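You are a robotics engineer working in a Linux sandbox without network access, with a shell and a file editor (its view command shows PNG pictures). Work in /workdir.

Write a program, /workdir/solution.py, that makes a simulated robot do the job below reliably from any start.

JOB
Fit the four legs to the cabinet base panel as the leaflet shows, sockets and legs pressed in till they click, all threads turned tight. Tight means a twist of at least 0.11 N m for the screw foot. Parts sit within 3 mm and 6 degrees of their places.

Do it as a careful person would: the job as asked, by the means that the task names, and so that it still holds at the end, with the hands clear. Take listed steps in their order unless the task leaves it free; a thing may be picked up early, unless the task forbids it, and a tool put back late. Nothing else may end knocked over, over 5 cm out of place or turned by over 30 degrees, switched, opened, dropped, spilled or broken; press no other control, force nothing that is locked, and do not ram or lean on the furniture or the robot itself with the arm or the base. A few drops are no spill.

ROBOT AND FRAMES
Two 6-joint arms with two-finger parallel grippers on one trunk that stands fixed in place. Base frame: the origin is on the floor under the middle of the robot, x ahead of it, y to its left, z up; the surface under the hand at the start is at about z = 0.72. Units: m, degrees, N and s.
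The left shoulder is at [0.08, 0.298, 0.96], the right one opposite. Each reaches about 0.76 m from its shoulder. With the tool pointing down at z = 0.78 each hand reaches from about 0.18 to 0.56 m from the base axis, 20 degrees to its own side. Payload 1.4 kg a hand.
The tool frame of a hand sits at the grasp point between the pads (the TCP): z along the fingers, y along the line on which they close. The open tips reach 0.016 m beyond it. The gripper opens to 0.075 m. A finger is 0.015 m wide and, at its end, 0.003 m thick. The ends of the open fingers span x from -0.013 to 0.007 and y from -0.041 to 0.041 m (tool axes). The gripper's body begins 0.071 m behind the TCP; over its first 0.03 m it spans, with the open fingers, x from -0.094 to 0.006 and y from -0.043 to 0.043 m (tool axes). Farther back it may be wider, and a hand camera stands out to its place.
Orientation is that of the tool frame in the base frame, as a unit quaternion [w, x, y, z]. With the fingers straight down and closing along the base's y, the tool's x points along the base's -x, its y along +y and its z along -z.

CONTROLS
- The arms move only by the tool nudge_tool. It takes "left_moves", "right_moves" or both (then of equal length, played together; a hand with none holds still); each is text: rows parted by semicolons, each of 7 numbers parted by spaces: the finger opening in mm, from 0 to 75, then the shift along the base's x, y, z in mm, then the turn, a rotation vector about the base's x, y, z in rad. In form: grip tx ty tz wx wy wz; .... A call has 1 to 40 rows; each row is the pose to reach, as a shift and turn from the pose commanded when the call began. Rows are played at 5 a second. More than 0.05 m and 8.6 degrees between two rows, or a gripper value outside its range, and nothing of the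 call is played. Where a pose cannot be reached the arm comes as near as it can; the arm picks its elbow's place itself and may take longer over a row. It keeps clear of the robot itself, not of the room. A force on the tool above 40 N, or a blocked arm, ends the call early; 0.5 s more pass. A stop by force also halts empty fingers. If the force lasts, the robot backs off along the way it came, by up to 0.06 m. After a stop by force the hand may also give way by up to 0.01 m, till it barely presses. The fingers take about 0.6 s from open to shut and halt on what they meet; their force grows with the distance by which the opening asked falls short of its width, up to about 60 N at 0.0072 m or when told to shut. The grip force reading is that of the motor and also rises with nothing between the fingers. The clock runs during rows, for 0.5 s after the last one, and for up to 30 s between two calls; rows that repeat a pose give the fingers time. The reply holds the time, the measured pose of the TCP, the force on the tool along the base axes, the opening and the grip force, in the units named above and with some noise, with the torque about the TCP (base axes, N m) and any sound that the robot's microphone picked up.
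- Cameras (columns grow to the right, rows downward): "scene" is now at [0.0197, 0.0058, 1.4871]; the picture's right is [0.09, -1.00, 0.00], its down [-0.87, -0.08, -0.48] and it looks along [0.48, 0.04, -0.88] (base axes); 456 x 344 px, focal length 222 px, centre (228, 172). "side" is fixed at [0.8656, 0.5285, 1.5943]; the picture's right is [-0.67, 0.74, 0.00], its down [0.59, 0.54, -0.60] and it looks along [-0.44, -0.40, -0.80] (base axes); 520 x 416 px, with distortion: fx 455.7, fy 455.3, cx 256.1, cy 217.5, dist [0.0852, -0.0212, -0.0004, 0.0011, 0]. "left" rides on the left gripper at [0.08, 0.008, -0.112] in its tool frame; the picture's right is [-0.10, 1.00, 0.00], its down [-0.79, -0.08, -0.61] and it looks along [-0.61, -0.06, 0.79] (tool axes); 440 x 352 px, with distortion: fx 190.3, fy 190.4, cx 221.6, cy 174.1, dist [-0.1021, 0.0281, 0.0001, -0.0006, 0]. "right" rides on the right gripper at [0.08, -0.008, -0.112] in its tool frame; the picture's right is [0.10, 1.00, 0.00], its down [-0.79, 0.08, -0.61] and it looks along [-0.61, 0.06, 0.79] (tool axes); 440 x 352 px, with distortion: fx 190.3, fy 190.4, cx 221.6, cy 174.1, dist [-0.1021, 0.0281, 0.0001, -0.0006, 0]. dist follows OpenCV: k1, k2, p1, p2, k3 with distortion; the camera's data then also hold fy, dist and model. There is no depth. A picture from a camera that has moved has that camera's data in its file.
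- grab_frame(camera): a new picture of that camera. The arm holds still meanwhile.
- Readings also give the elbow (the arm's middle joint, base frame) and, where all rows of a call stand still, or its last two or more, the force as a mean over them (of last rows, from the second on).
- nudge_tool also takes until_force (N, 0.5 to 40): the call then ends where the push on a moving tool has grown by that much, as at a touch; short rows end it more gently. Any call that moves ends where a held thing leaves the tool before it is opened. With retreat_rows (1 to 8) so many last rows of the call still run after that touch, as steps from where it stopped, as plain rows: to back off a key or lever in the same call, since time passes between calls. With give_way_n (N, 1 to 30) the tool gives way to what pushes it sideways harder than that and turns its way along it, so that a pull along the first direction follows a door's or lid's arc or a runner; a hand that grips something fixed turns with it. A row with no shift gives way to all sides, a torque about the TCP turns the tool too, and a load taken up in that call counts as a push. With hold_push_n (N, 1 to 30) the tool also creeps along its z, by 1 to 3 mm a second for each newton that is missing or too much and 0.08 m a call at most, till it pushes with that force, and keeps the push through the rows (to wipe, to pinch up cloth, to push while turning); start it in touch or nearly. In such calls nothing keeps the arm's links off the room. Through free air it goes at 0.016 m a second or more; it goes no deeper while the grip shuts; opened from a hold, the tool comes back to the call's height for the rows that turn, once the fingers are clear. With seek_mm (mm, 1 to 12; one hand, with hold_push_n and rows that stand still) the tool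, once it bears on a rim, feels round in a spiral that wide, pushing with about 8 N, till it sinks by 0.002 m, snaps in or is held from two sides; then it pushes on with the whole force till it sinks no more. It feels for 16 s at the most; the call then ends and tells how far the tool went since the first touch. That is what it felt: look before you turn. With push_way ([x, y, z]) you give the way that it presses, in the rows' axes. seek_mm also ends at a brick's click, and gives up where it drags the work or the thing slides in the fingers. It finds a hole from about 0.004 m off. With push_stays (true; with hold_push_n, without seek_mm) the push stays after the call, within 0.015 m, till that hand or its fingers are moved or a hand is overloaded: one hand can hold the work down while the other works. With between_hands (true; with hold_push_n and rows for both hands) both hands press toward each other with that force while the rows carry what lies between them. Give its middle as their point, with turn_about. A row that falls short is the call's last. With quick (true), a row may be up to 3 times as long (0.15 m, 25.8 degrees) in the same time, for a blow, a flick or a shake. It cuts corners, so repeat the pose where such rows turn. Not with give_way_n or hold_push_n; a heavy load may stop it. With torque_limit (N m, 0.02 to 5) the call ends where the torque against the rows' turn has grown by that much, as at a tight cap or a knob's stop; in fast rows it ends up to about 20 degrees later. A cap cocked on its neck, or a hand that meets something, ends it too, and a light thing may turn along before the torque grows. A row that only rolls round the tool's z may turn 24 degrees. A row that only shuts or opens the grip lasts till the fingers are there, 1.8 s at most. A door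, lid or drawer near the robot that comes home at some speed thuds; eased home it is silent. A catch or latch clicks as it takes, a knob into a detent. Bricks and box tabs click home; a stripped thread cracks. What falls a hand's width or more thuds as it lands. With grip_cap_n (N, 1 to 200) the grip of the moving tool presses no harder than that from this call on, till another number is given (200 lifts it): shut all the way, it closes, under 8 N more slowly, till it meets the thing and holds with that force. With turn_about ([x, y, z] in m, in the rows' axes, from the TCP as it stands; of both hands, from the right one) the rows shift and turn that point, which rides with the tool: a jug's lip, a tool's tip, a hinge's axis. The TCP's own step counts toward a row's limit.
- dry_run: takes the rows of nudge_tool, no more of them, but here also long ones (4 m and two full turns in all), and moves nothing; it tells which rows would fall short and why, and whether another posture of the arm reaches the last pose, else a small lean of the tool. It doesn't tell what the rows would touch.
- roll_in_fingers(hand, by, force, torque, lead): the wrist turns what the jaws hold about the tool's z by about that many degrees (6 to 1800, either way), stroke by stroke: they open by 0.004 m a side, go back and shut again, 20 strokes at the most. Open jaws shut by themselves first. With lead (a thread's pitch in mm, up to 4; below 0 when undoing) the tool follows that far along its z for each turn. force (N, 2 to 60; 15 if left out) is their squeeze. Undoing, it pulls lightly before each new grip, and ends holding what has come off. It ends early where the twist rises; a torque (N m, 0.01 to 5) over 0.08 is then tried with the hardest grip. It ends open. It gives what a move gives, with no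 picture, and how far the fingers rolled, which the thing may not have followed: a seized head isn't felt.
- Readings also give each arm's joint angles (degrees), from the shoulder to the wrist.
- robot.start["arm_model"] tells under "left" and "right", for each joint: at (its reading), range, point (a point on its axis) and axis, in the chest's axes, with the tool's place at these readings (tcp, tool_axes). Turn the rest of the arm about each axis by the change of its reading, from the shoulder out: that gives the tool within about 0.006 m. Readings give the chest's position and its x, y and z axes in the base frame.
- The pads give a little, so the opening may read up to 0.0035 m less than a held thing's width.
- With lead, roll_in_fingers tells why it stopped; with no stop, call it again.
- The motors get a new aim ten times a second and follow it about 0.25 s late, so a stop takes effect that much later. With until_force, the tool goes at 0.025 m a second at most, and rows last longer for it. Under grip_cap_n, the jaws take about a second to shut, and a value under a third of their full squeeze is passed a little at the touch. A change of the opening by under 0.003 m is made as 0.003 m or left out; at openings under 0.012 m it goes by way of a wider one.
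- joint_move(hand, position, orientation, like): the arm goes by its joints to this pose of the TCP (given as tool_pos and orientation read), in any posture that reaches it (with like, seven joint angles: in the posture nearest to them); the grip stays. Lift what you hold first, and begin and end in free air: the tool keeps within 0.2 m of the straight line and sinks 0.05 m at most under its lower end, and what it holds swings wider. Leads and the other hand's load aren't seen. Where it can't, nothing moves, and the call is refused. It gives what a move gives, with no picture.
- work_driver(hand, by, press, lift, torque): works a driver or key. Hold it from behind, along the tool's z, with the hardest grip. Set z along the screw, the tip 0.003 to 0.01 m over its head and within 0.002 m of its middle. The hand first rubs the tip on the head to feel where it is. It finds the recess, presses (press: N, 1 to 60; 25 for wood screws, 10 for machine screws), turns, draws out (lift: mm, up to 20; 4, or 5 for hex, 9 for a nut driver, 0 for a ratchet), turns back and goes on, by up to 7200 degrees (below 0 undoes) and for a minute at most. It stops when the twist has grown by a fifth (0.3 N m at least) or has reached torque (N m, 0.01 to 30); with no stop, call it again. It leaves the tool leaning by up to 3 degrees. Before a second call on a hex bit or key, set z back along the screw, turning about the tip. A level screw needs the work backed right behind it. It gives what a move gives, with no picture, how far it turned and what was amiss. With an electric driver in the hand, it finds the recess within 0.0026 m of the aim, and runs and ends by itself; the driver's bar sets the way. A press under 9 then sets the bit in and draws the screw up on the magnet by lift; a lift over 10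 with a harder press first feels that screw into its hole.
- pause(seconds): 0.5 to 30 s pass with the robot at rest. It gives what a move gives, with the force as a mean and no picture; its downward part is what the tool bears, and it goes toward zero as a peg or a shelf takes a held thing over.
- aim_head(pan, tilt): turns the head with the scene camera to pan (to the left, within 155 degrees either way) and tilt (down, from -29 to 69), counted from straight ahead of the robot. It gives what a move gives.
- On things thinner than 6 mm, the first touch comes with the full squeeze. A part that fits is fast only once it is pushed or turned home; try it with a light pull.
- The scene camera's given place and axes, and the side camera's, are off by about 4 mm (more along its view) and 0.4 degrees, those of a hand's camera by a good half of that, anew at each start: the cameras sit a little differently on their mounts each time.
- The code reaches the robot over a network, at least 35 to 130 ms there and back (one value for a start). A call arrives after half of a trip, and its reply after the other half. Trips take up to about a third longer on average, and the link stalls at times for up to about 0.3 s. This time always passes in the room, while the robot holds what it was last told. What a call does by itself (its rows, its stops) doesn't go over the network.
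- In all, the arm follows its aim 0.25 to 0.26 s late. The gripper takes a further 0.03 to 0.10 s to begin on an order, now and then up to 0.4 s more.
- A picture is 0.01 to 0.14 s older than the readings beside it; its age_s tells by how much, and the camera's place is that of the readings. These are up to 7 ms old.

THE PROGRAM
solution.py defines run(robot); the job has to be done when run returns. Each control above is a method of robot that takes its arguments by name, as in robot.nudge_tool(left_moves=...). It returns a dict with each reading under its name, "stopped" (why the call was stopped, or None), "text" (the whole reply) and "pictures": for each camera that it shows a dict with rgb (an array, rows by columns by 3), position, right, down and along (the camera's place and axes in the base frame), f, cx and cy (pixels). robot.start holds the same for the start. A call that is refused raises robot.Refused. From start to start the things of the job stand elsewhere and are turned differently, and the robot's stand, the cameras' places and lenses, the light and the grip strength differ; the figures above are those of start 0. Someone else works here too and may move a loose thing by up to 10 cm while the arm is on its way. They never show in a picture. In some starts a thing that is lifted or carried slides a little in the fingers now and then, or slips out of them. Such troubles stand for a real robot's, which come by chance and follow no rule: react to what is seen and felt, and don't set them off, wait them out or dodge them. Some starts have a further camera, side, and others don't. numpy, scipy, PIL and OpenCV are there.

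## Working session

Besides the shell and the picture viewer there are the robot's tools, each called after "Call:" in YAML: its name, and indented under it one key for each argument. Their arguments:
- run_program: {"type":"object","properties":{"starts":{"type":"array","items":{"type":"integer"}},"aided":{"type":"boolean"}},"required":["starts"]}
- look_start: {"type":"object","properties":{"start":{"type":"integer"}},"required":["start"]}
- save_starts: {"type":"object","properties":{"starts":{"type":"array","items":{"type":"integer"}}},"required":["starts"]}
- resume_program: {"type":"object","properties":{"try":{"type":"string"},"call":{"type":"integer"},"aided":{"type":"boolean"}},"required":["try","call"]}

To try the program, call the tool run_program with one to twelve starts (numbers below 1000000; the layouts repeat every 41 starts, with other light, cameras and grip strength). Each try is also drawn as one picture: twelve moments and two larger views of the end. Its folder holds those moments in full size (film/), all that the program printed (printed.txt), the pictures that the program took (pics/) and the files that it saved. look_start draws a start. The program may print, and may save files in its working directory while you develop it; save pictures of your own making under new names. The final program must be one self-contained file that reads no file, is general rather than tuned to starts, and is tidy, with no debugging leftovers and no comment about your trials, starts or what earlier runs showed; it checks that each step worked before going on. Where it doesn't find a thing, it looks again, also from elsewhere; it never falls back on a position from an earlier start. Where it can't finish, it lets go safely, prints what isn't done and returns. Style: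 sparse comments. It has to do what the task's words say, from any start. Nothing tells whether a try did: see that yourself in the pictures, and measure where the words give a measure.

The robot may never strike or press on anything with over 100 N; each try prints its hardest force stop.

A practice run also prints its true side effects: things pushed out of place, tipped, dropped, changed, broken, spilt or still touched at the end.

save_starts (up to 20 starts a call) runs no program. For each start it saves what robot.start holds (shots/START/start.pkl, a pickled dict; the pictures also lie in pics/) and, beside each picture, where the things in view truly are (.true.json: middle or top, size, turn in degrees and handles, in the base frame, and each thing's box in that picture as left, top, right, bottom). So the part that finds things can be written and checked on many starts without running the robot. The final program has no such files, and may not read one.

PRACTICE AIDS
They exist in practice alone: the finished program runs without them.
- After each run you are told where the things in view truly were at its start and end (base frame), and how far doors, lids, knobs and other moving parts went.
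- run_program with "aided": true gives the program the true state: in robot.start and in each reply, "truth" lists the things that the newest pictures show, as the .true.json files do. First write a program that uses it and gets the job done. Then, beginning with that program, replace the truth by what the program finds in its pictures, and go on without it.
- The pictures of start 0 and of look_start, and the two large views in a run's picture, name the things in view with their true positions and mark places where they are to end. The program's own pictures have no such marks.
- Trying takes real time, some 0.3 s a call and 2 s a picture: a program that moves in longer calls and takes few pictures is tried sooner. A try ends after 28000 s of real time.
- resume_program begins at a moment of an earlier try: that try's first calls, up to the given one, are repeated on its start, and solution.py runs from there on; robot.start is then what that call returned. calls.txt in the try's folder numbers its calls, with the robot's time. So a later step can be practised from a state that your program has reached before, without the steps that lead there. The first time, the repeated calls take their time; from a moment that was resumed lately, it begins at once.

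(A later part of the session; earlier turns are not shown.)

Call:
run_program:
  starts: [125,130,131,135,137,140,145,152,157,162,143,161]
  aided: true

```text
start 125: the program crashed; ended at 974 s after 520 calls; force stops 3, the hardest at 50 N; side effects: leg board r tipped; leg board r on the floor; leg foot3 on the floor; leg foot2 is still touched; picture: runs/020_start125/film.png
truly, at the start (base frame, m): cabinet base panel middle [0.423, -0.08, 0.729], turned 180.0 degrees; leg socket middle [0.347, 0.266, 0.739], turned -43.0 degrees; leg socket middle [0.539, 0.15, 0.743], turned -172.0 degrees; leg socket middle [0.493, -0.282, 0.756], turned -171.0 degrees; leg socket middle [0.356, -0.236, 0.738], turned 25.0 degrees; cabinet leg middle [0.456, 0.498, 0.736], turned -154.0 degrees; cabinet leg middle [0.507, 0.387, 0.767], turned -2.0 degrees; cabinet leg middle [0.52, -0.456, 0.767], turned -171.0 degrees; cabinet leg middle [0.441, -0.468, 0.767], turned -171.0 degrees; screw foot middle [0.425, 0.301, 0.744], turned -2.0 degrees; screw foot middle [0.505, 0.299, 0.744], turned -2.0 degrees; screw foot middle [0.572, -0.358, 0.737], turned -118.0 degrees; screw foot middle [0.428, -0.381, 0.744], turned -171.0 degrees; brown parts board middle [0.467, -0.375, 0.733], turned -171.0 degrees; pine parts board middle [0.465, 0.3, 0.733], turned -2.0 degrees; blue plug middle [0.33, 0.738, 0.738], turned 180.0 degrees
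truly, at the end (base frame, m): cabinet base panel middle [0.209, -0.501, 0.817], turned 2.0 degrees; leg socket middle [0.336, -0.559, 0.776], turned 2.0 degrees; leg socket middle [0.081, -0.569, 0.826], turned 3.0 degrees; leg socket middle [0.089, -0.461, 0.888], turned 2.0 degrees; leg socket middle [0.344, -0.451, 0.838], turned 2.0 degrees; cabinet leg middle [0.343, -0.578, 0.809], turned -130.0 degrees; cabinet leg middle [0.088, -0.588, 0.859], turned 132.0 degrees; cabinet leg middle [0.096, -0.481, 0.92], turned 36.0 degrees; cabinet leg middle [0.351, -0.47, 0.87], turned -178.0 degrees; screw foot middle [0.425, 0.301, 0.744], turned -2.0 degrees; screw foot middle [0.096, -0.608, 0.893], turned -178.0 degrees; screw foot middle [0.105, -0.504, 0.961], turned 5.0 degrees; screw foot middle [0.549, -2.018, 0.024], turned -38.0 degrees; blue plug middle [0.33, 0.738, 0.738], turned 180.0 degrees
Setback: the foot does not get tight
Setback: the right hand stopped on its way (None)
Setback: the panel is not where it was
Setback: the right hand stopped on its way (None)
Setback: the right hand stopped on its way (stopped in row 2 (right hand): the force on the tool passed its limit at 48 N (the readings are from after the stop); the commanded pose is now the measured one)
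Setback: the right hand stopped on its way (stopped in row 5 (right hand): the force on the tool passed its limit at 50 N (the readings are from after the stop); the commanded pose is now the measured one)
Setback: the right hand stopped on its way (stopped in row 6 (right hand): the force on the tool passed its limit at 46 N (the readings are from after the stop); the commanded pose is now the measured one)
Traceback (most recent call last):
  File "solution.py", line 2217, in run
    work(_rig)
    ~~~~^^^^^^
  File "solution.py", line 1917, in work
    arm.park()
    ~~~~~~~~^^
  File "solution.py", line 1020, in park
    self.travel(shift(*self.chain.base + [0.05, 0.19 * self.outward, 0.04]) @ spin(self.outward * 70 * RAD) @ FLIPPED)
    ~~~~~~~~~~~^^^^^^^^^^^^^^^^^^^^^^^^^^^^^^^^^^^^^^^^^^^^^^^^^^^^^^^^^^^^^^^^^^^^^^^^^^^^^^^^^^^^^^^^^^^^^^^^^^^^^^^
  File "solution.py", line 1014, in travel
    raise Setback(f"the {self.side} hand stopped on its way ({reply['stopped']})")
<run_path>.Setback: the right hand stopped on its way (None)

start 130: the program ran to its end; ended at 1088 s after 531 calls; force stops 0; side effects: none; picture: runs/020_start130/film.png
truly, at the start (base frame, m): cabinet base panel middle [0.491, -0.043, 0.729], turned -90.0 degrees; leg socket middle [0.341, 0.213, 0.739], turned -179.0 degrees; leg socket middle [0.505, 0.207, 0.756], turned 0.0 degrees; leg socket middle [0.493, -0.302, 0.756], turned 179.0 degrees; leg socket middle [0.347, -0.156, 0.738], turned 154.0 degrees; cabinet leg middle [0.425, 0.383, 0.767], turned 0.0 degrees; cabinet leg middle [0.505, 0.383, 0.767], turned 0.0 degrees; cabinet leg middle [0.489, -0.478, 0.767], turned 179.0 degrees; cabinet leg middle [0.488, -0.591, 0.736], turned 162.0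 degrees; screw foot middle [0.425, 0.295, 0.744], turned 0.0 degrees; screw foot middle [0.571, 0.298, 0.737], turned 14.0 degrees; screw foot middle [0.375, -0.546, 0.737], turned -154.0 degrees; screw foot middle [0.411, -0.389, 0.744], turned 179.0 degrees; blue plug middle [0.33, 0.738, 0.738], turned 180.0 degrees; green plug middle [0.37, 0.738, 0.738], turned -180.0 degrees; lighting board middle [0.485, 0.765, 0.767], turned 180.0 degrees
truly, at the end (base frame, m): cabinet base panel middle [0.49, -0.044, 0.729], turned -90.0 degrees; leg socket middle [0.553, 0.086, 0.747], turned -90.0 degrees; leg socket middle [0.429, 0.087, 0.747], turned 90.0 degrees; leg socket middle [0.551, -0.174, 0.747], turned 90.0 degrees; leg socket middle [0.427, -0.173, 0.747], turned 89.0 degrees; cabinet leg middle [0.429, 0.087, 0.786], turned 90.0 degrees; cabinet leg middle [0.553, 0.086, 0.786], turned 40.0 degrees; cabinet leg middle [0.427, -0.173, 0.786], turned -131.0 degrees; cabinet leg middle [0.551, -0.174, 0.786], turned 115.0 degrees; screw foot middle [0.429, 0.087, 0.825], turned 141.0 degrees; screw foot middle [0.553, 0.086, 0.825], turned -69.0 degrees; screw foot middle [0.551, -0.174, 0.825], turned 51.0 degrees; screw foot middle [0.427, -0.173, 0.825], turned 170.0 degrees; blue plug middle [0.33, 0.738, 0.738], turned 180.0 degrees; brown parts board middle [0.451, -0.389, 0.733], turned 179.0 degrees
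All sockets and legs have clicked and all feet are tight.

start 131: the program did not end by itself; ended at 39 s after 18 calls; force stops 0; side effects: none; picture: runs/020_start131/film.png
truly, at the start (base frame, m): cabinet base panel middle [0.49, -0.05, 0.729], turned -90.0 degrees; leg socket middle [0.331, 0.265, 0.739], turned -30.0 degrees; leg socket middle [0.505, 0.207, 0.756], turned 0.0 degrees; leg socket middle [0.505, -0.307, 0.756], turned -180.0 degrees; leg socket middle [0.402, -0.241, 0.748], turned 15.0 degrees; cabinet leg middle [0.425, 0.383, 0.767], turned 0.0 degrees; cabinet leg middle [0.505, 0.383, 0.767], turned 0.0 degrees; cabinet leg middle [0.423, -0.57, 0.736], turned -2.0 degrees; cabinet leg middle [0.425, -0.483, 0.767], turned -180.0 degrees; screw foot middle [0.425, 0.295, 0.744], turned 0.0 degrees; screw foot middle [0.505, 0.295, 0.744], turned 0.0 degrees; screw foot middle [0.505, -0.395, 0.744], turned -180.0 degrees; screw foot middle [0.425, -0.395, 0.744], turned -180.0 degrees; pine parts board middle [0.465, 0.295, 0.733], turned 0.0 degrees; brown parts board middle [0.465, -0.395, 0.733], turned -180.0 degrees; blue plug middle [0.33, 0.738, 0.738], turned 180.0 degrees
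truly, at the end (base frame, m): cabinet base panel middle [0.49, -0.05, 0.729], turned -90.0 degrees; leg socket middle [0.331, 0.265, 0.739], turned -30.0 degrees; leg socket middle [0.505, 0.207, 0.756], turned 0.0 degrees; leg socket middle [0.505, -0.307, 0.756], turned -180.0 degrees; leg socket middle [0.402, -0.241, 0.748], turned 15.0 degrees; cabinet leg middle [0.425, 0.383, 0.767], turned 0.0 degrees; cabinet leg middle [0.505, 0.383, 0.767], turned 0.0 degrees; cabinet leg middle [0.423, -0.57, 0.736], turned -2.0 degrees; cabinet leg middle [0.425, -0.483, 0.767], turned -180.0 degrees; screw foot middle [0.425, 0.295, 0.744], turned 0.0 degrees; screw foot middle [0.505, 0.295, 0.744], turned 0.0 degrees; screw foot middle [0.505, -0.395, 0.744], turned -180.0 degrees; screw foot middle [0.425, -0.395, 0.744], turned -180.0 degrees; pine parts board middle [0.465, 0.295, 0.733], turned 0.0 degrees

start 135: the program ran to its end; ended at 1168 s after 624 calls; force stops 0; side effects: none; picture: runs/020_start135/film.png
truly, at the start (base frame, m): cabinet base panel middle [0.547, -0.1, 0.729], turned -88.0 degrees; leg socket middle [0.409, 0.153, 0.743], turned -50.0 degrees; leg socket middle [0.555, 0.157, 0.756], turned 0.0 degrees; leg socket middle [0.555, -0.357, 0.756], turned -180.0 degrees; leg socket middle [0.391, -0.309, 0.739], turned 161.0 degrees; cabinet leg middle [0.475, 0.333, 0.767], turned 0.0 degrees; cabinet leg middle [0.46, 0.419, 0.736], turned 25.0 degrees; cabinet leg middle [0.555, -0.533, 0.767], turned -180.0 degrees; cabinet leg middle [0.475, -0.533, 0.767], turned -180.0 degrees; screw foot middle [0.475, 0.245, 0.744], turned 0.0 degrees; screw foot middle [0.555, 0.245, 0.744], turned 0.0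 degrees; screw foot middle [0.638, -0.427, 0.737], turned -155.0 degrees; screw foot middle [0.475, -0.445, 0.744], turned 180.0 degrees; blue plug middle [0.38, 0.688, 0.738], turned 180.0 degrees; green plug middle [0.42, 0.688, 0.738], turned -180.0 degrees; green plug middle [0.51, 0.688, 0.738], turned 180.0 degrees
truly, at the end (base frame, m): cabinet base panel middle [0.55, -0.101, 0.729], turned -89.0 degrees; leg socket middle [0.484, 0.027, 0.747], turned -89.0 degrees; leg socket middle [0.608, 0.03, 0.747], turned -88.0 degrees; leg socket middle [0.491, -0.233, 0.747], turned -88.0 degrees; leg socket middle [0.615, -0.23, 0.747], turned 91.0 degrees; cabinet leg middle [0.484, 0.027, 0.786], turned -70.0 degrees; cabinet leg middle [0.608, 0.03, 0.786], turned 144.0 degrees; cabinet leg middle [0.615, -0.23, 0.786], turned -129.0 degrees; cabinet leg middle [0.491, -0.233, 0.786], turned -149.0 degrees; screw foot middle [0.484, 0.027, 0.825], turned -48.0 degrees; screw foot middle [0.608, 0.03, 0.825], turned 22.0 degrees; screw foot middle [0.615, -0.23, 0.825], turned -123.0 degrees; screw foot middle [0.491, -0.233, 0.825], turned 102.0 degrees; blue plug middle [0.23, 0.688, 0.738], turned -180.0 degrees; blue lead middle [0.305, 0.793, 0.735]
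All sockets and legs have clicked and all feet are tight.

start 137: the program did not end by itself; ended at 57 s after 22 calls; force stops 0; side effects: none; picture: runs/020_start137/film.png
truly, at the start (base frame, m): cabinet base panel middle [0.546, -0.107, 0.729], turned -92.0 degrees; leg socket middle [0.389, 0.143, 0.739], turned -165.0 degrees; leg socket middle [0.547, 0.163, 0.756], turned -4.0 degrees; leg socket middle [0.555, -0.357, 0.756], turned -180.0 degrees; leg socket middle [0.412, -0.206, 0.738], turned 84.0 degrees; cabinet leg middle [0.48, 0.345, 0.767], turned -4.0 degrees; cabinet leg middle [0.56, 0.339, 0.767], turned -4.0 degrees; cabinet leg middle [0.555, -0.533, 0.767], turned -180.0 degrees; cabinet leg middle [0.338, -0.59, 0.736], turned -31.0 degrees; screw foot middle [0.474, 0.257, 0.744], turned -4.0 degrees; screw foot middle [0.554, 0.251, 0.744], turned -4.0 degrees; screw foot middle [0.555, -0.445, 0.744], turned 180.0 degrees; screw foot middle [0.475, -0.445, 0.744], turned 180.0 degrees; blue plug middle [0.23, 0.688, 0.738], turned -180.0 degrees; blue plug middle [0.38, 0.688, 0.738], turned 180.0 degrees; green plug middle [0.42, 0.688, 0.738], turned -180.0 degrees
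truly, at the end (base frame, m): cabinet base panel middle [0.546, -0.107, 0.729], turned -92.0 degrees; leg socket middle [0.389, 0.143, 0.739], turned -165.0 degrees; leg socket middle [0.547, 0.163, 0.756], turned -4.0 degrees; leg socket middle [0.555, -0.357, 0.756], turned -180.0 degrees; leg socket middle [0.412, -0.206, 0.738], turned 84.0 degrees; cabinet leg middle [0.48, 0.345, 0.767], turned -4.0 degrees; cabinet leg middle [0.56, 0.339, 0.767], turned -4.0 degrees; cabinet leg middle [0.555, -0.533, 0.767], turned -180.0 degrees; cabinet leg middle [0.338, -0.59, 0.736], turned -31.0 degrees; screw foot middle [0.474, 0.257, 0.744], turned -4.0 degrees; screw foot middle [0.554, 0.251, 0.744], turned -4.0 degrees; screw foot middle [0.555, -0.445, 0.744], turned 180.0 degrees; screw foot middle [0.475, -0.445, 0.744], turned 180.0 degrees; pine parts board middle [0.514, 0.254, 0.733], turned -4.0 degrees; cabinet leaflet middle [0.794, -0.02, 0.853], turned -91.0 degrees

start 140: the program ran to its end; ended at 1125 s after 574 calls; force stops 0; side effects: leg foot2 is still touched; picture: runs/020_start140/film.png
truly, at the start (base frame, m): cabinet base panel middle [0.54, -0.1, 0.729], turned -90.0 degrees; leg socket middle [0.386, 0.169, 0.739], turned -169.0 degrees; leg socket middle [0.555, 0.157, 0.756], turned 0.0 degrees; leg socket middle [0.582, -0.348, 0.756], turned -175.0 degrees; leg socket middle [0.394, -0.317, 0.739], turned 136.0 degrees; cabinet leg middle [0.368, 0.387, 0.736], turned 72.0 degrees; cabinet leg middle [0.555, 0.333, 0.767], turned 0.0 degrees; cabinet leg middle [0.596, -0.523, 0.767], turned -175.0 degrees; cabinet leg middle [0.516, -0.53, 0.767], turned -175.0 degrees; screw foot middle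 [0.475, 0.245, 0.744], turned 0.0 degrees; screw foot middle [0.555, 0.245, 0.744], turned 0.0 degrees; screw foot middle [0.589, -0.436, 0.744], turned -175.0 degrees; screw foot middle [0.509, -0.442, 0.744], turned -175.0 degrees; blue plug middle [0.23, 0.688, 0.738], turned -180.0 degrees; blue plug middle [0.38, 0.688, 0.738], turned 180.0 degrees; brown parts board middle [0.549, -0.439, 0.733], turned -175.0 degrees
truly, at the end (base frame, m): cabinet base panel middle [0.541, -0.1, 0.729], turned -90.0 degrees; leg socket middle [0.479, 0.03, 0.747], turned 90.0 degrees; leg socket middle [0.603, 0.031, 0.747], turned -90.0 degrees; leg socket middle [0.604, -0.229, 0.747], turned -90.0 degrees; leg socket middle [0.48, -0.23, 0.747], turned 90.0 degrees; cabinet leg middle [0.603, 0.031, 0.786], turned -56.0 degrees; cabinet leg middle [0.479, 0.03, 0.786], turned -60.0 degrees; cabinet leg middle [0.604, -0.229, 0.786], turned -170.0 degrees; cabinet leg middle [0.48, -0.23, 0.786], turned -159.0 degrees; screw foot middle [0.479, 0.03, 0.825], turned -10.0 degrees; screw foot middle [0.603, 0.031, 0.825], turned 20.0 degrees; screw foot middle [0.107, -0.479, 0.988], turned 109.0 degrees; screw foot middle [0.48, -0.23, 0.825], turned -177.0 degrees; blue plug middle [0.23, 0.688, 0.738], turned -180.0 degrees; blue plug middle [0.38, 0.688, 0.738], turned 180.0 degrees; blue lead middle [0.305, 0.793, 0.735]
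Setback: the leg slipped out of the fingers
Setback: the foot is not where it was seen
Setback: the foot cannot be made out in the hand
Setback: the foot cannot be made out in the hand
Setback: the foot cannot be made out in the hand
Setback: the foot cannot be made out in the hand
Setback: the foot cannot be made out in the hand
Not fitted: 1 foot(s).

start 145: the program ran to its end; ended at 1182 s after 594 calls; force stops 0; side effects: none; picture: runs/020_start145/film.png
truly, at the start (base frame, m): cabinet base panel middle [0.482, -0.155, 0.729], turned -89.0 degrees; leg socket middle [0.338, 0.074, 0.739], turned 80.0 degrees; leg socket middle [0.505, 0.107, 0.756], turned 0.0 degrees; leg socket middle [0.493, -0.411, 0.756], turned -178.0 degrees; leg socket middle [0.425, -0.296, 0.757], turned 91.0 degrees; cabinet leg middle [0.425, 0.283, 0.767], turned 0.0 degrees; cabinet leg middle [0.609, 0.324, 0.736], turned -25.0 degrees; cabinet leg middle [0.499, -0.587, 0.767], turned -178.0 degrees; cabinet leg middle [0.419, -0.59, 0.767], turned -178.0 degrees; screw foot middle [0.425, 0.195, 0.744], turned 0.0 degrees; screw foot middle [0.505, 0.195, 0.744], turned 0.0 degrees; screw foot middle [0.562, -0.48, 0.737], turned -32.0 degrees; screw foot middle [0.416, -0.502, 0.744], turned -178.0 degrees; pine parts board middle [0.465, 0.195, 0.733], turned 0.0 degrees; brown parts board middle [0.456, -0.5, 0.733], turned -178.0 degrees; cabinet leaflet middle [0.742, -0.137, 0.853], turned -99.0 degrees
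truly, at the end (base frame, m): cabinet base panel middle [0.48, -0.155, 0.729], turned -89.0 degrees; leg socket middle [0.416, -0.026, 0.747], turned 91.0 degrees; leg socket middle [0.54, -0.024, 0.747], turned -89.0 degrees; leg socket middle [0.545, -0.284, 0.747], turned -89.0 degrees; leg socket middle [0.421, -0.286, 0.747], turned 91.0 degrees; cabinet leg middle [0.416, -0.026, 0.786], turned -29.0 degrees; cabinet leg middle [0.54, -0.024, 0.786], turned 135.0 degrees; cabinet leg middle [0.545, -0.284, 0.786], turned 161.0 degrees; cabinet leg middle [0.421, -0.286, 0.786], turned 91.0 degrees; screw foot middle [0.416, -0.026, 0.825], turned -89.0 degrees; screw foot middle [0.54, -0.024, 0.825], turned 11.0 degrees; screw foot middle [0.545, -0.284, 0.825], turned -57.0 degrees; screw foot middle [0.421, -0.286, 0.825], turned 2.0 degrees; blue plug middle [0.18, 0.638, 0.738], turned -180.0 degrees; blue lead middle [0.255, 0.743, 0.735]; brown parts board middle [0.456, -0.5, 0.733], turned -178.0 degrees
Setback: the socket is not where it was seen
All sockets and legs have clicked and all feet are tight.

start 152: the program ran to its end; ended at 774 s after 389 calls; force stops 9, the hardest at 55 N; side effects: leg panel is still touched; leg foot1 is still touched; picture: runs/020_start152/film.png
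truly, at the start (base frame, m): cabinet base panel middle [0.54, -0.1, 0.729], turned -90.0 degrees; leg socket middle [0.425, 0.103, 0.743], turned -31.0 degrees; leg socket middle [0.555, 0.157, 0.756], turned 0.0 degrees; leg socket middle [0.555, -0.357, 0.756], turned -180.0 degrees; leg socket middle [0.455, -0.284, 0.746], turned 83.0 degrees; cabinet leg middle [0.475, 0.333, 0.767], turned 0.0 degrees; cabinet leg middle [0.555, 0.333, 0.767], turned 0.0 degrees; cabinet leg middle [0.468, -0.639, 0.736], turned 0.0 degrees; cabinet leg middle [0.475, -0.533, 0.767], turned -180.0 degrees; screw foot middle [0.475, 0.245, 0.744], turned 0.0 degrees; screw foot middle [0.555, 0.245, 0.744], turned 0.0 degrees; screw foot middle [0.378, -0.556, 0.737], turned -98.0 degrees; screw foot middle [0.475, -0.445, 0.744], turned -180.0 degrees; pine parts board middle [0.515, 0.245, 0.733], turned 0.0 degrees; brown parts board middle [0.515, -0.445, 0.733], turned -180.0 degrees
truly, at the end (base frame, m): cabinet base panel middle [0.237, 0.425, 0.829], turned 15.0 degrees; leg socket middle [0.112, 0.462, 0.904], turned -162.0 degrees; leg socket middle [0.154, 0.342, 0.915], turned 16.0 degrees; leg socket middle [0.334, 0.518, 0.774], turned 15.0 degrees; leg socket middle [0.376, 0.402, 0.793], turned 17.0 degrees; cabinet leg middle [0.169, 0.353, 0.948], turned -131.0 degrees; cabinet leg middle [0.118, 0.479, 0.939], turned 66.0 degrees; cabinet leg middle [0.35, 0.529, 0.808], turned -122.0 degrees; cabinet leg middle [0.391, 0.413, 0.826], turned -165.0 degrees; screw foot middle [0.618, 0.395, 0.744], turned 35.0 degrees; screw foot middle [0.125, 0.5, 0.98], turned -149.0 degrees; screw foot middle [0.378, -0.556, 0.737], turned -98.0 degrees; screw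 foot middle [0.475, -0.445, 0.744], turned -180.0 degrees; blue lead middle [0.305, 0.794, 0.735]
Setback: the foot does not get tight
Setback: the panel is not where it was
Setback: the left hand stopped on its way (stopped in row 16 (left hand): the force on the tool passed its limit at 49 N (the readings are from after the stop); the commanded pose is now the measured one)
Setback: the left hand stopped on its way (stopped in row 3 (left hand): the force on the tool passed its limit at 53 N (the readings are from after the stop); the commanded pose is now the measured one)
Setback: the left hand stopped on its way (stopped in row 3 (left hand): the force on the tool passed its limit at 49 N (the readings are from after the stop); the commanded pose is now the measured one)
Setback: the left hand stopped on its way (stopped in row 3 (left hand): the force on the tool passed its limit at 49 N (the readings are from after the stop); the commanded pose is now the measured one)
Setback: the left hand stopped on its way (stopped in row 3 (left hand): the force on the tool passed its limit at 55 N (the readings are from after the stop); the commanded pose is now the measured one)
Not fitted: 4 foot(s).

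start 157: the program ran to its end; ended at 1489 s after 720 calls; force stops 0; side effects: none; picture: runs/020_start157/film.png
truly, at the start (base frame, m): cabinet base panel middle [0.482, -0.165, 0.729], turned -89.0 degrees; leg socket middle [0.354, 0.083, 0.742], turned 125.0 degrees; leg socket middle [0.505, 0.107, 0.756], turned 0.0 degrees; leg socket middle [0.475, -0.641, 0.743], turned 180.0 degrees; leg socket middle [0.419, -0.29, 0.757], turned 50.0 degrees; cabinet leg middle [0.425, 0.283, 0.767], turned 0.0 degrees; cabinet leg middle [0.505, 0.283, 0.767], turned 0.0 degrees; cabinet leg middle [0.505, -0.583, 0.767], turned 180.0 degrees; cabinet leg middle [0.549, -0.65, 0.736], turned 110.0 degrees; screw foot middle [0.425, 0.195, 0.744], turned 0.0 degrees; screw foot middle [0.505, 0.195, 0.744], turned 0.0 degrees; screw foot middle [0.505, -0.495, 0.744], turned -180.0 degrees; screw foot middle [0.425, -0.495, 0.744], turned -180.0 degrees; lighting board middle [0.485, 0.665, 0.767], turned 180.0 degrees; green plug middle [0.37, 0.638, 0.738], turned -180.0 degrees; brown parts board middle [0.465, -0.495, 0.733], turned 180.0 degrees
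truly, at the end (base frame, m): cabinet base panel middle [0.485, -0.164, 0.729], turned -89.0 degrees; leg socket middle [0.544, -0.033, 0.747], turned -90.0 degrees; leg socket middle [0.42, -0.036, 0.747], turned -88.0 degrees; leg socket middle [0.549, -0.293, 0.747], turned -89.0 degrees; leg socket middle [0.425, -0.296, 0.747], turned 92.0 degrees; cabinet leg middle [0.42, -0.036, 0.786], turned 121.0 degrees; cabinet leg middle [0.544, -0.033, 0.786], turned -18.0 degrees; cabinet leg middle [0.549, -0.293, 0.786], turned 161.0 degrees; cabinet leg middle [0.425, -0.296, 0.786], turned -122.0 degrees; screw foot middle [0.42, -0.036, 0.825], turned 171.0 degrees; screw foot middle [0.544, -0.033, 0.825], turned 12.0 degrees; screw foot middle [0.549, -0.293, 0.825], turned -168.0 degrees; screw foot middle [0.425, -0.296, 0.825], turned -99.0 degrees; blue lead middle [0.255, 0.743, 0.735]; brown parts board middle [0.465, -0.495, 0.733], turned 180.0 degrees
Setback: the fingers did not close on the socket as they should
All sockets and legs have clicked and all feet are tight.

start 162: the program did not end by itself; ended at 36 s after 17 calls; force stops 0; side effects: none; picture: runs/020_start162/film.png
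truly, at the start (base frame, m): cabinet base panel middle [0.54, -0.1, 0.729], turned -90.0 degrees; leg socket middle [0.382, 0.188, 0.739], turned 141.0 degrees; leg socket middle [0.589, 0.108, 0.754], turned 34.0 degrees; leg socket middle [0.555, -0.357, 0.756], turned 180.0 degrees; leg socket middle [0.419, -0.297, 0.743], turned -131.0 degrees; cabinet leg middle [0.475, 0.333, 0.767], turned 0.0 degrees; cabinet leg middle [0.663, 0.356, 0.736], turned -81.0 degrees; cabinet leg middle [0.555, -0.533, 0.767], turned 180.0 degrees; cabinet leg middle [0.475, -0.533, 0.767], turned 180.0 degrees; screw foot middle [0.475, 0.245, 0.744], turned 0.0 degrees; screw foot middle [0.555, 0.245, 0.744], turned 0.0 degrees; screw foot middle [0.555, -0.445, 0.744], turned 180.0 degrees; screw foot middle [0.475, -0.445, 0.744], turned 180.0 degrees; blue plug middle [0.23, 0.688, 0.738], turned -180.0 degrees; blue plug middle [0.38, 0.688, 0.738], turned 180.0 degrees; brown parts board middle [0.515, -0.445, 0.733], turned 180.0 degrees
truly, at the end (base frame, m): cabinet base panel middle [0.54, -0.1, 0.729], turned -90.0 degrees; leg socket middle [0.382, 0.188, 0.739], turned 141.0 degrees; leg socket middle [0.589, 0.108, 0.754], turned 34.0 degrees; leg socket middle [0.555, -0.357, 0.756], turned 180.0 degrees; leg socket middle [0.419, -0.297, 0.743], turned -131.0 degrees; cabinet leg middle [0.475, 0.333, 0.767], turned 0.0 degrees; cabinet leg middle [0.663, 0.356, 0.736], turned -81.0 degrees; cabinet leg middle [0.555, -0.533, 0.767], turned 180.0 degrees; cabinet leg middle [0.475, -0.533, 0.767], turned 180.0 degrees; screw foot middle [0.475, 0.245, 0.744], turned 0.0 degrees; screw foot middle [0.555, 0.245, 0.744], turned 0.0 degrees; screw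 foot middle [0.555, -0.445, 0.744], turned 180.0 degrees; screw foot middle [0.475, -0.445, 0.744], turned 180.0 degrees; brown parts board middle [0.515, -0.445, 0.733], turned 180.0 degrees; blue plug middle [0.23, 0.688, 0.738], turned -180.0 degrees; cabinet leaflet middle [0.787, -0.18, 0.853], turned -87.0 degrees

start 143: the program ran to its end; ended at 1325 s after 682 calls; force stops 0; side effects: none; picture: runs/020_start143/film.png
truly, at the start (base frame, m): cabinet base panel middle [0.473, -0.145, 0.729], turned 86.0 degrees; leg socket middle [0.348, 0.154, 0.739], turned 165.0 degrees; leg socket middle [0.505, 0.107, 0.756], turned 0.0 degrees; leg socket middle [0.531, -0.405, 0.756], turned -173.0 degrees; leg socket middle [0.424, -0.305, 0.757], turned 74.0 degrees; cabinet leg middle [0.425, 0.283, 0.767], turned 0.0 degrees; cabinet leg middle [0.593, 0.358, 0.736], turned -171.0 degrees; cabinet leg middle [0.552, -0.58, 0.767], turned -173.0 degrees; cabinet leg middle [0.473, -0.59, 0.767], turned -173.0 degrees; screw foot middle [0.425, 0.195, 0.744], turned 0.0 degrees; screw foot middle [0.571, 0.238, 0.737], turned -128.0 degrees; screw foot middle [0.542, -0.493, 0.744], turned -173.0 degrees; screw foot middle [0.462, -0.502, 0.744], turned -173.0 degrees; blue plug middle [0.33, 0.638, 0.738], turned 180.0 degrees; green plug middle [0.37, 0.638, 0.738], turned -180.0 degrees; lighting board middle [0.485, 0.665, 0.767], turned 180.0 degrees
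truly, at the end (base frame, m): cabinet base panel middle [0.475, -0.144, 0.729], turned 86.0 degrees; leg socket middle [0.546, -0.019, 0.747], turned 86.0 degrees; leg socket middle [0.423, -0.01, 0.747], turned -95.0 degrees; leg socket middle [0.528, -0.278, 0.747], turned 86.0 degrees; leg socket middle [0.404, -0.269, 0.747], turned 87.0 degrees; cabinet leg middle [0.423, -0.01, 0.786], turned 175.0 degrees; cabinet leg middle [0.546, -0.019, 0.786], turned -156.0 degrees; cabinet leg middle [0.528, -0.278, 0.786], turned 146.0 degrees; cabinet leg middle [0.404, -0.269, 0.786], turned 86.0 degrees; screw foot middle [0.423, -0.01, 0.825], turned -44.0 degrees; screw foot middle [0.546, -0.019, 0.825], turned 167.0 degrees; screw foot middle [0.528, -0.278, 0.825], turned 56.0 degrees; screw foot middle [0.404, -0.269, 0.825], turned 87.0 degrees; blue lead middle [0.255, 0.743, 0.735]
Setback: the socket did not go in
Setback: the foot is not where it was seen
All sockets and legs have clicked and all feet are tight.

start 161: the program ran to its end; ended at 603 s after 261 calls; force stops 0; side effects: none; picture: runs/020_start161/film.png
truly, at the start (base frame, m): cabinet base panel middle [0.49, -0.05, 0.729], turned -90.0 degrees; leg socket middle [0.431, 0.15, 0.746], turned 0.0 degrees; leg socket middle [0.565, 0.16, 0.742], turned -119.0 degrees; leg socket middle [0.505, -0.307, 0.756], turned -180.0 degrees; leg socket middle [0.368, -0.258, 0.745], turned 5.0 degrees; cabinet leg middle [0.425, 0.383, 0.767], turned 0.0 degrees; cabinet leg middle [0.505, 0.383, 0.767], turned 0.0 degrees; cabinet leg middle [0.551, -0.541, 0.736], turned -72.0 degrees; cabinet leg middle [0.425, -0.483, 0.767], turned -180.0 degrees; screw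 foot middle [0.425, 0.295, 0.744], turned 0.0 degrees; screw foot middle [0.509, 0.451, 0.737], turned 70.0 degrees; screw foot middle [0.505, -0.395, 0.744], turned -180.0 degrees; screw foot middle [0.425, -0.395, 0.744], turned -180.0 degrees; brown parts board middle [0.465, -0.395, 0.733], turned -180.0 degrees; pine parts board middle [0.465, 0.295, 0.733], turned 0.0 degrees; blue plug middle [0.33, 0.738, 0.738], turned 180.0 degrees
truly, at the end (base frame, m): cabinet base panel middle [0.492, -0.051, 0.729], turned -90.0 degrees; leg socket middle [0.554, 0.079, 0.747], turned 90.0 degrees; leg socket middle [0.43, 0.08, 0.747], turned -90.0 degrees; leg socket middle [0.553, -0.181, 0.747], turned -90.0 degrees; leg socket middle [0.429, -0.18, 0.747], turned 90.0 degrees; cabinet leg middle [0.43, 0.08, 0.786], turned 90.0 degrees; cabinet leg middle [0.554, 0.079, 0.786], turned -40.0 degrees; cabinet leg middle [0.551, -0.541, 0.736], turned -72.0 degrees; cabinet leg middle [0.429, -0.18, 0.786], turned 90.0 degrees; screw foot middle [0.425, 0.295, 0.744], turned 0.0 degrees; screw foot middle [0.509, 0.451, 0.737], turned 70.0 degrees; screw foot middle [0.505, -0.395, 0.744], turned -180.0 degrees; screw foot middle [0.425, -0.395, 0.744], turned -180.0 degrees; blue plug middle [0.33, 0.738, 0.738], turned 180.0 degrees
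Setback: no leg can be brought to its place
Setback: no leg can be brought to its place
Setback: no leg can be brought to its place
Setback: no leg can be brought to its place
Setback: no leg can be brought to its place
Setback: no leg can be brought to its place
Setback: no leg can be brought to its place
Not fitted: 1 leg(s), 4 foot(s).
```

```bash
cd /workdir; for s in 131 137 162; do echo "== $s"; tail -2 runs/020_start$s/dev.txt | cut -c1-150; cat runs/020_start$s/printed.txt | tail -3; done; dmesg 2>/dev/null | tail -3; for s in 125 152; do echo "== $s"; grep -n -B9 -A7 -m1 "does not get tight" runs/020_start$s/dev.txt | cut -c1-210; done
```

```text
== 131
8 18s places 1 llsff 0:0.98/183 1:0.81/136 2:0.85/80
13 28s places 2 lsff 0:0.90/186 1:0.91/138 2:0.86/142
== 137
13 30s places 2 lsff 0:0.93/159 1:0.98/84 2:0.81/137
17 36s inspect [0.407, -0.197, 0.741] socket[0.41, -0.202, 0.739]/26 0.89 TRUE[ 0.6 -0.7 -1. ] tilt 26 est 25.5
== 162
8 18s places 1 lff 0:0.90/93 1:0.93/128
13 30s places 2 llsff 0:0.96/167 1:0.94/100 2:0.81/139
== 125
163-429 788s   in hand 0.62/60 [-0.2 -0.1 -0.1 -0.1  0.  -0.1] w 46.2 0:0.80/212 TRUE[0.3 0.2 0.3] tilt 0 est 0.1
164-431 789s   in hand 0.59/60 [-0.1  0.  -0.  -0.   0.  -0.1] w 46.2 0:0.79/205 TRUE[ 0.3 -0.4  0.7] tilt 1 est 0.1
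165-433 794s   push 4  [-0.2  0.2 14. ] -> [-0.8 -0.4 -0.7 -0.2  0.2 -0.3] F [-0.9  0.1  4.9]
166-435 796s -- state 435 real 1391
167-435 796s STROKE right [ 35. 445. 135.]
168-438 802s   ! {'until_force': 12} stopped in row 8 (right hand): the force on the tool changed by as much as was asked; the commanded pose now l None [1.4, -0.5, 0.0]
169-442 805s   look 0:0.33/307 1:0.61/27
170-448 815s   twist 135 by 134.8 False M [0.12 0.1  0.03] F [9.9 5.5 3.1] w 46.4 panel [425.9 -78.6   0.2] [(0.833, 137.0, 0)]
171-451 821s   look 0:0.25/264 1:0.41/42
172:456 832s SETBACK Setback('the foot does not get tight')
173-458 835s -- state 458 real 1450
174-459 840s SETBACK Setback('the right hand stopped on its way (None)')
175-459 840s -- state 459 real 1454
176-460 840s overview 0:0.82/489 1:0.98/166 2:0.93/166 missing ['foot']
177-464 852s inspect [0.244, -0.019, 0.743] None None
178-470 871s inspect [0.609, 0.11, 0.743] None None
179-472 877s overview 0:0.82/489 1:0.98/166 2:0.93/166 missing ['foot']
== 152
136-302 594s   twist 84 by 83.9 False M [-0.12 -0.08  0.03] F [-9.5 -7.4 -2.7] w 45.6 panel [540.3 -93.7  89.8] [(0.834, -54.0, 0)]
137-305 599s   look 0:0.18/192 1:0.24/153
138-310 609s   twist 167 by 83.2 False M [-0.25  0.04  0.06] F [-5.7 -2.7 -1.8] w 46.0 panel [539.9 -91.7  90.2] [(0.833, -139.0, 0)]
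139-313 613s   look 0:0.15/195 1:0.21/153
140-319 626s   twist 250 by 83.0 False M [-0.26 -0.01  0.  ] F [-7.8 -5.  -2.7] w 46.1 panel [542.2 -85.9  89.9] [(0.832, 131.0, 0)]
141-322 631s   look 0:0.16/191 1:0.15/142
142-324 635s   ! {} stopped in row 4 (right hand): the force on the tool passed its limit at 40 N (the readings are from after the None [-5.6, -3.3, 1.2]
143-325 636s   ! {} stopped in row 1 (right hand): the force on the tool passed its limit at 40 N (the readings are from after the None [-4.2, -1.5, -4.3]
144-326 637s   ! {} stopped in row 4 (right hand): the force on the tool passed its limit at 40 N (the readings are from after the None [11.0, 5.5, -0.4]
145:327 639s SETBACK Setback('the foot does not get tight')
146-329 642s   ! {'until_force': 20} stopped in row 2 (right hand): the force on the tool passed its limit at 40 N (the readings are from after the None [10.5, 5.6, 0.1]
147-329 642s -- state 329 real 1186
148-331 648s overview 0:0.82/500 1:0.99/166 2:0.92/166 missing ['foot']
149-332 648s overview 0:0.82/500 1:0.99/166 2:0.92/166 missing ['foot']
150-336 656s inspect [0.266, 0.537, 0.743] None None
151-340 665s inspect [0.345, 0.538, 0.743] None None
152-347 681s inspect [0.336, -0.548, 0.743] None None
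```

```bash
cd /workdir; ls; wc -l src/*; free -m; nproc; cat src/k_job.py
```

```text
__pycache__
bak
kin.py
lib.py
pics
runs
shots
solution.py
src
start0
tools
v
  222 src/a_geom.py
  216 src/b_shapes.py
  242 src/c_view.py
  192 src/d_calib.py
  209 src/e_arm.py
   86 src/f_scan.py
  101 src/g_rig.py
  170 src/h_survey.py
  157 src/i_plan.py
  256 src/j_hands.py
   72 src/k_job.py
 1923 total
               total        used        free      shared  buff/cache   available
Mem:            3984         297        3770          13          82        3687
Swap:              0           0           0
2


# ---------------------------------------------------------------- the job

PATIENCE = 14


def put_aside(arm):
    """Free the hand of its part on the nearest spot where it can be set down."""
    rig, shape, options = arm.rig, arm.held.shape, []
    for spot in free_spots(rig, None):
        for tilt in REST_TILTS[shape]:
            for heading in AZIMUTHS[::4] if tilt else [0]:
                rest = resting(rig, shape, spot, tilt * RAD, heading)
                costs = hand_cost(rig, arm, rest, rest.pose @ spin(AZIMUTHS) @ inv(arm.held.pose), None) + tilt
                options.append((costs.min(), rest.pose @ spin(AZIMUTHS[costs.argmin()])))
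    set_down(arm, Part(shape, min(options, key=lambda option: option[0])[1], rig.calibration))


def withdraw(arm):
    """Open an empty hand and bring it up out of whatever it is near."""
    if not arm.held and arm.grip == 0:
        arm.set_grip(min(max(arm.opening + SPARE, 0.05), OPEN), grip_cap_n=200)
    if not arm.parked and arm.rig.clearance(carry(arm.pose, arm.outline())).min() < 0.02:
        arm.line(backed(arm.pose, HOVER), step=0.01, until_force=20)


def undone(rig):
    fitted = [part.shape for part in rig.parts if part.fast]
    return {shape: 4 - fitted.count(shape) for shape in SET_HEIGHT if fitted.count(shape) < 4}


def advance(rig):
    """Do the next thing that is due."""
    for arm in rig.arms:
        if arm.held:
            return put_aside(arm)
    if rig.unsure:
        return survey(rig)
    for part in rig.parts:
        if part.seat is not None and not part.fast:
            return screw_tight(rig, part)
    shape = next(iter(undone(rig)))
    if not any(part.shape is shape and part.seat is None for part in rig.parts):
        raise Setback(f'no {shape.name} is to be seen')
    carry_out(plan(rig, shape))
    rig.unsure = bool(rig.missing())


def work(rig):
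    setbacks, troubled = 0, False
    for _ in range(90):
        try:
            if troubled:
                troubled = False
                for arm in rig.arms:
                    withdraw(arm)
            if setbacks > PATIENCE or not undone(rig):
                break
            advance(rig)
        except (Setback, rig.robot.Refused) as trouble:
            print('Setback:', trouble)
            setbacks, troubled, rig.unsure = setbacks + 1, True, True
            rig.muddled |= setbacks % 4 == 0
    for arm in rig.arms:
        arm.park()
    left = ', '.join(f'{count} {shape.name}(s)' for shape, count in undone(rig).items())
    print(f'Not fitted: {left}.' if left else 'All sockets and legs have clicked and all feet are tight.')


def run(robot):
    work(Rig(robot))
```

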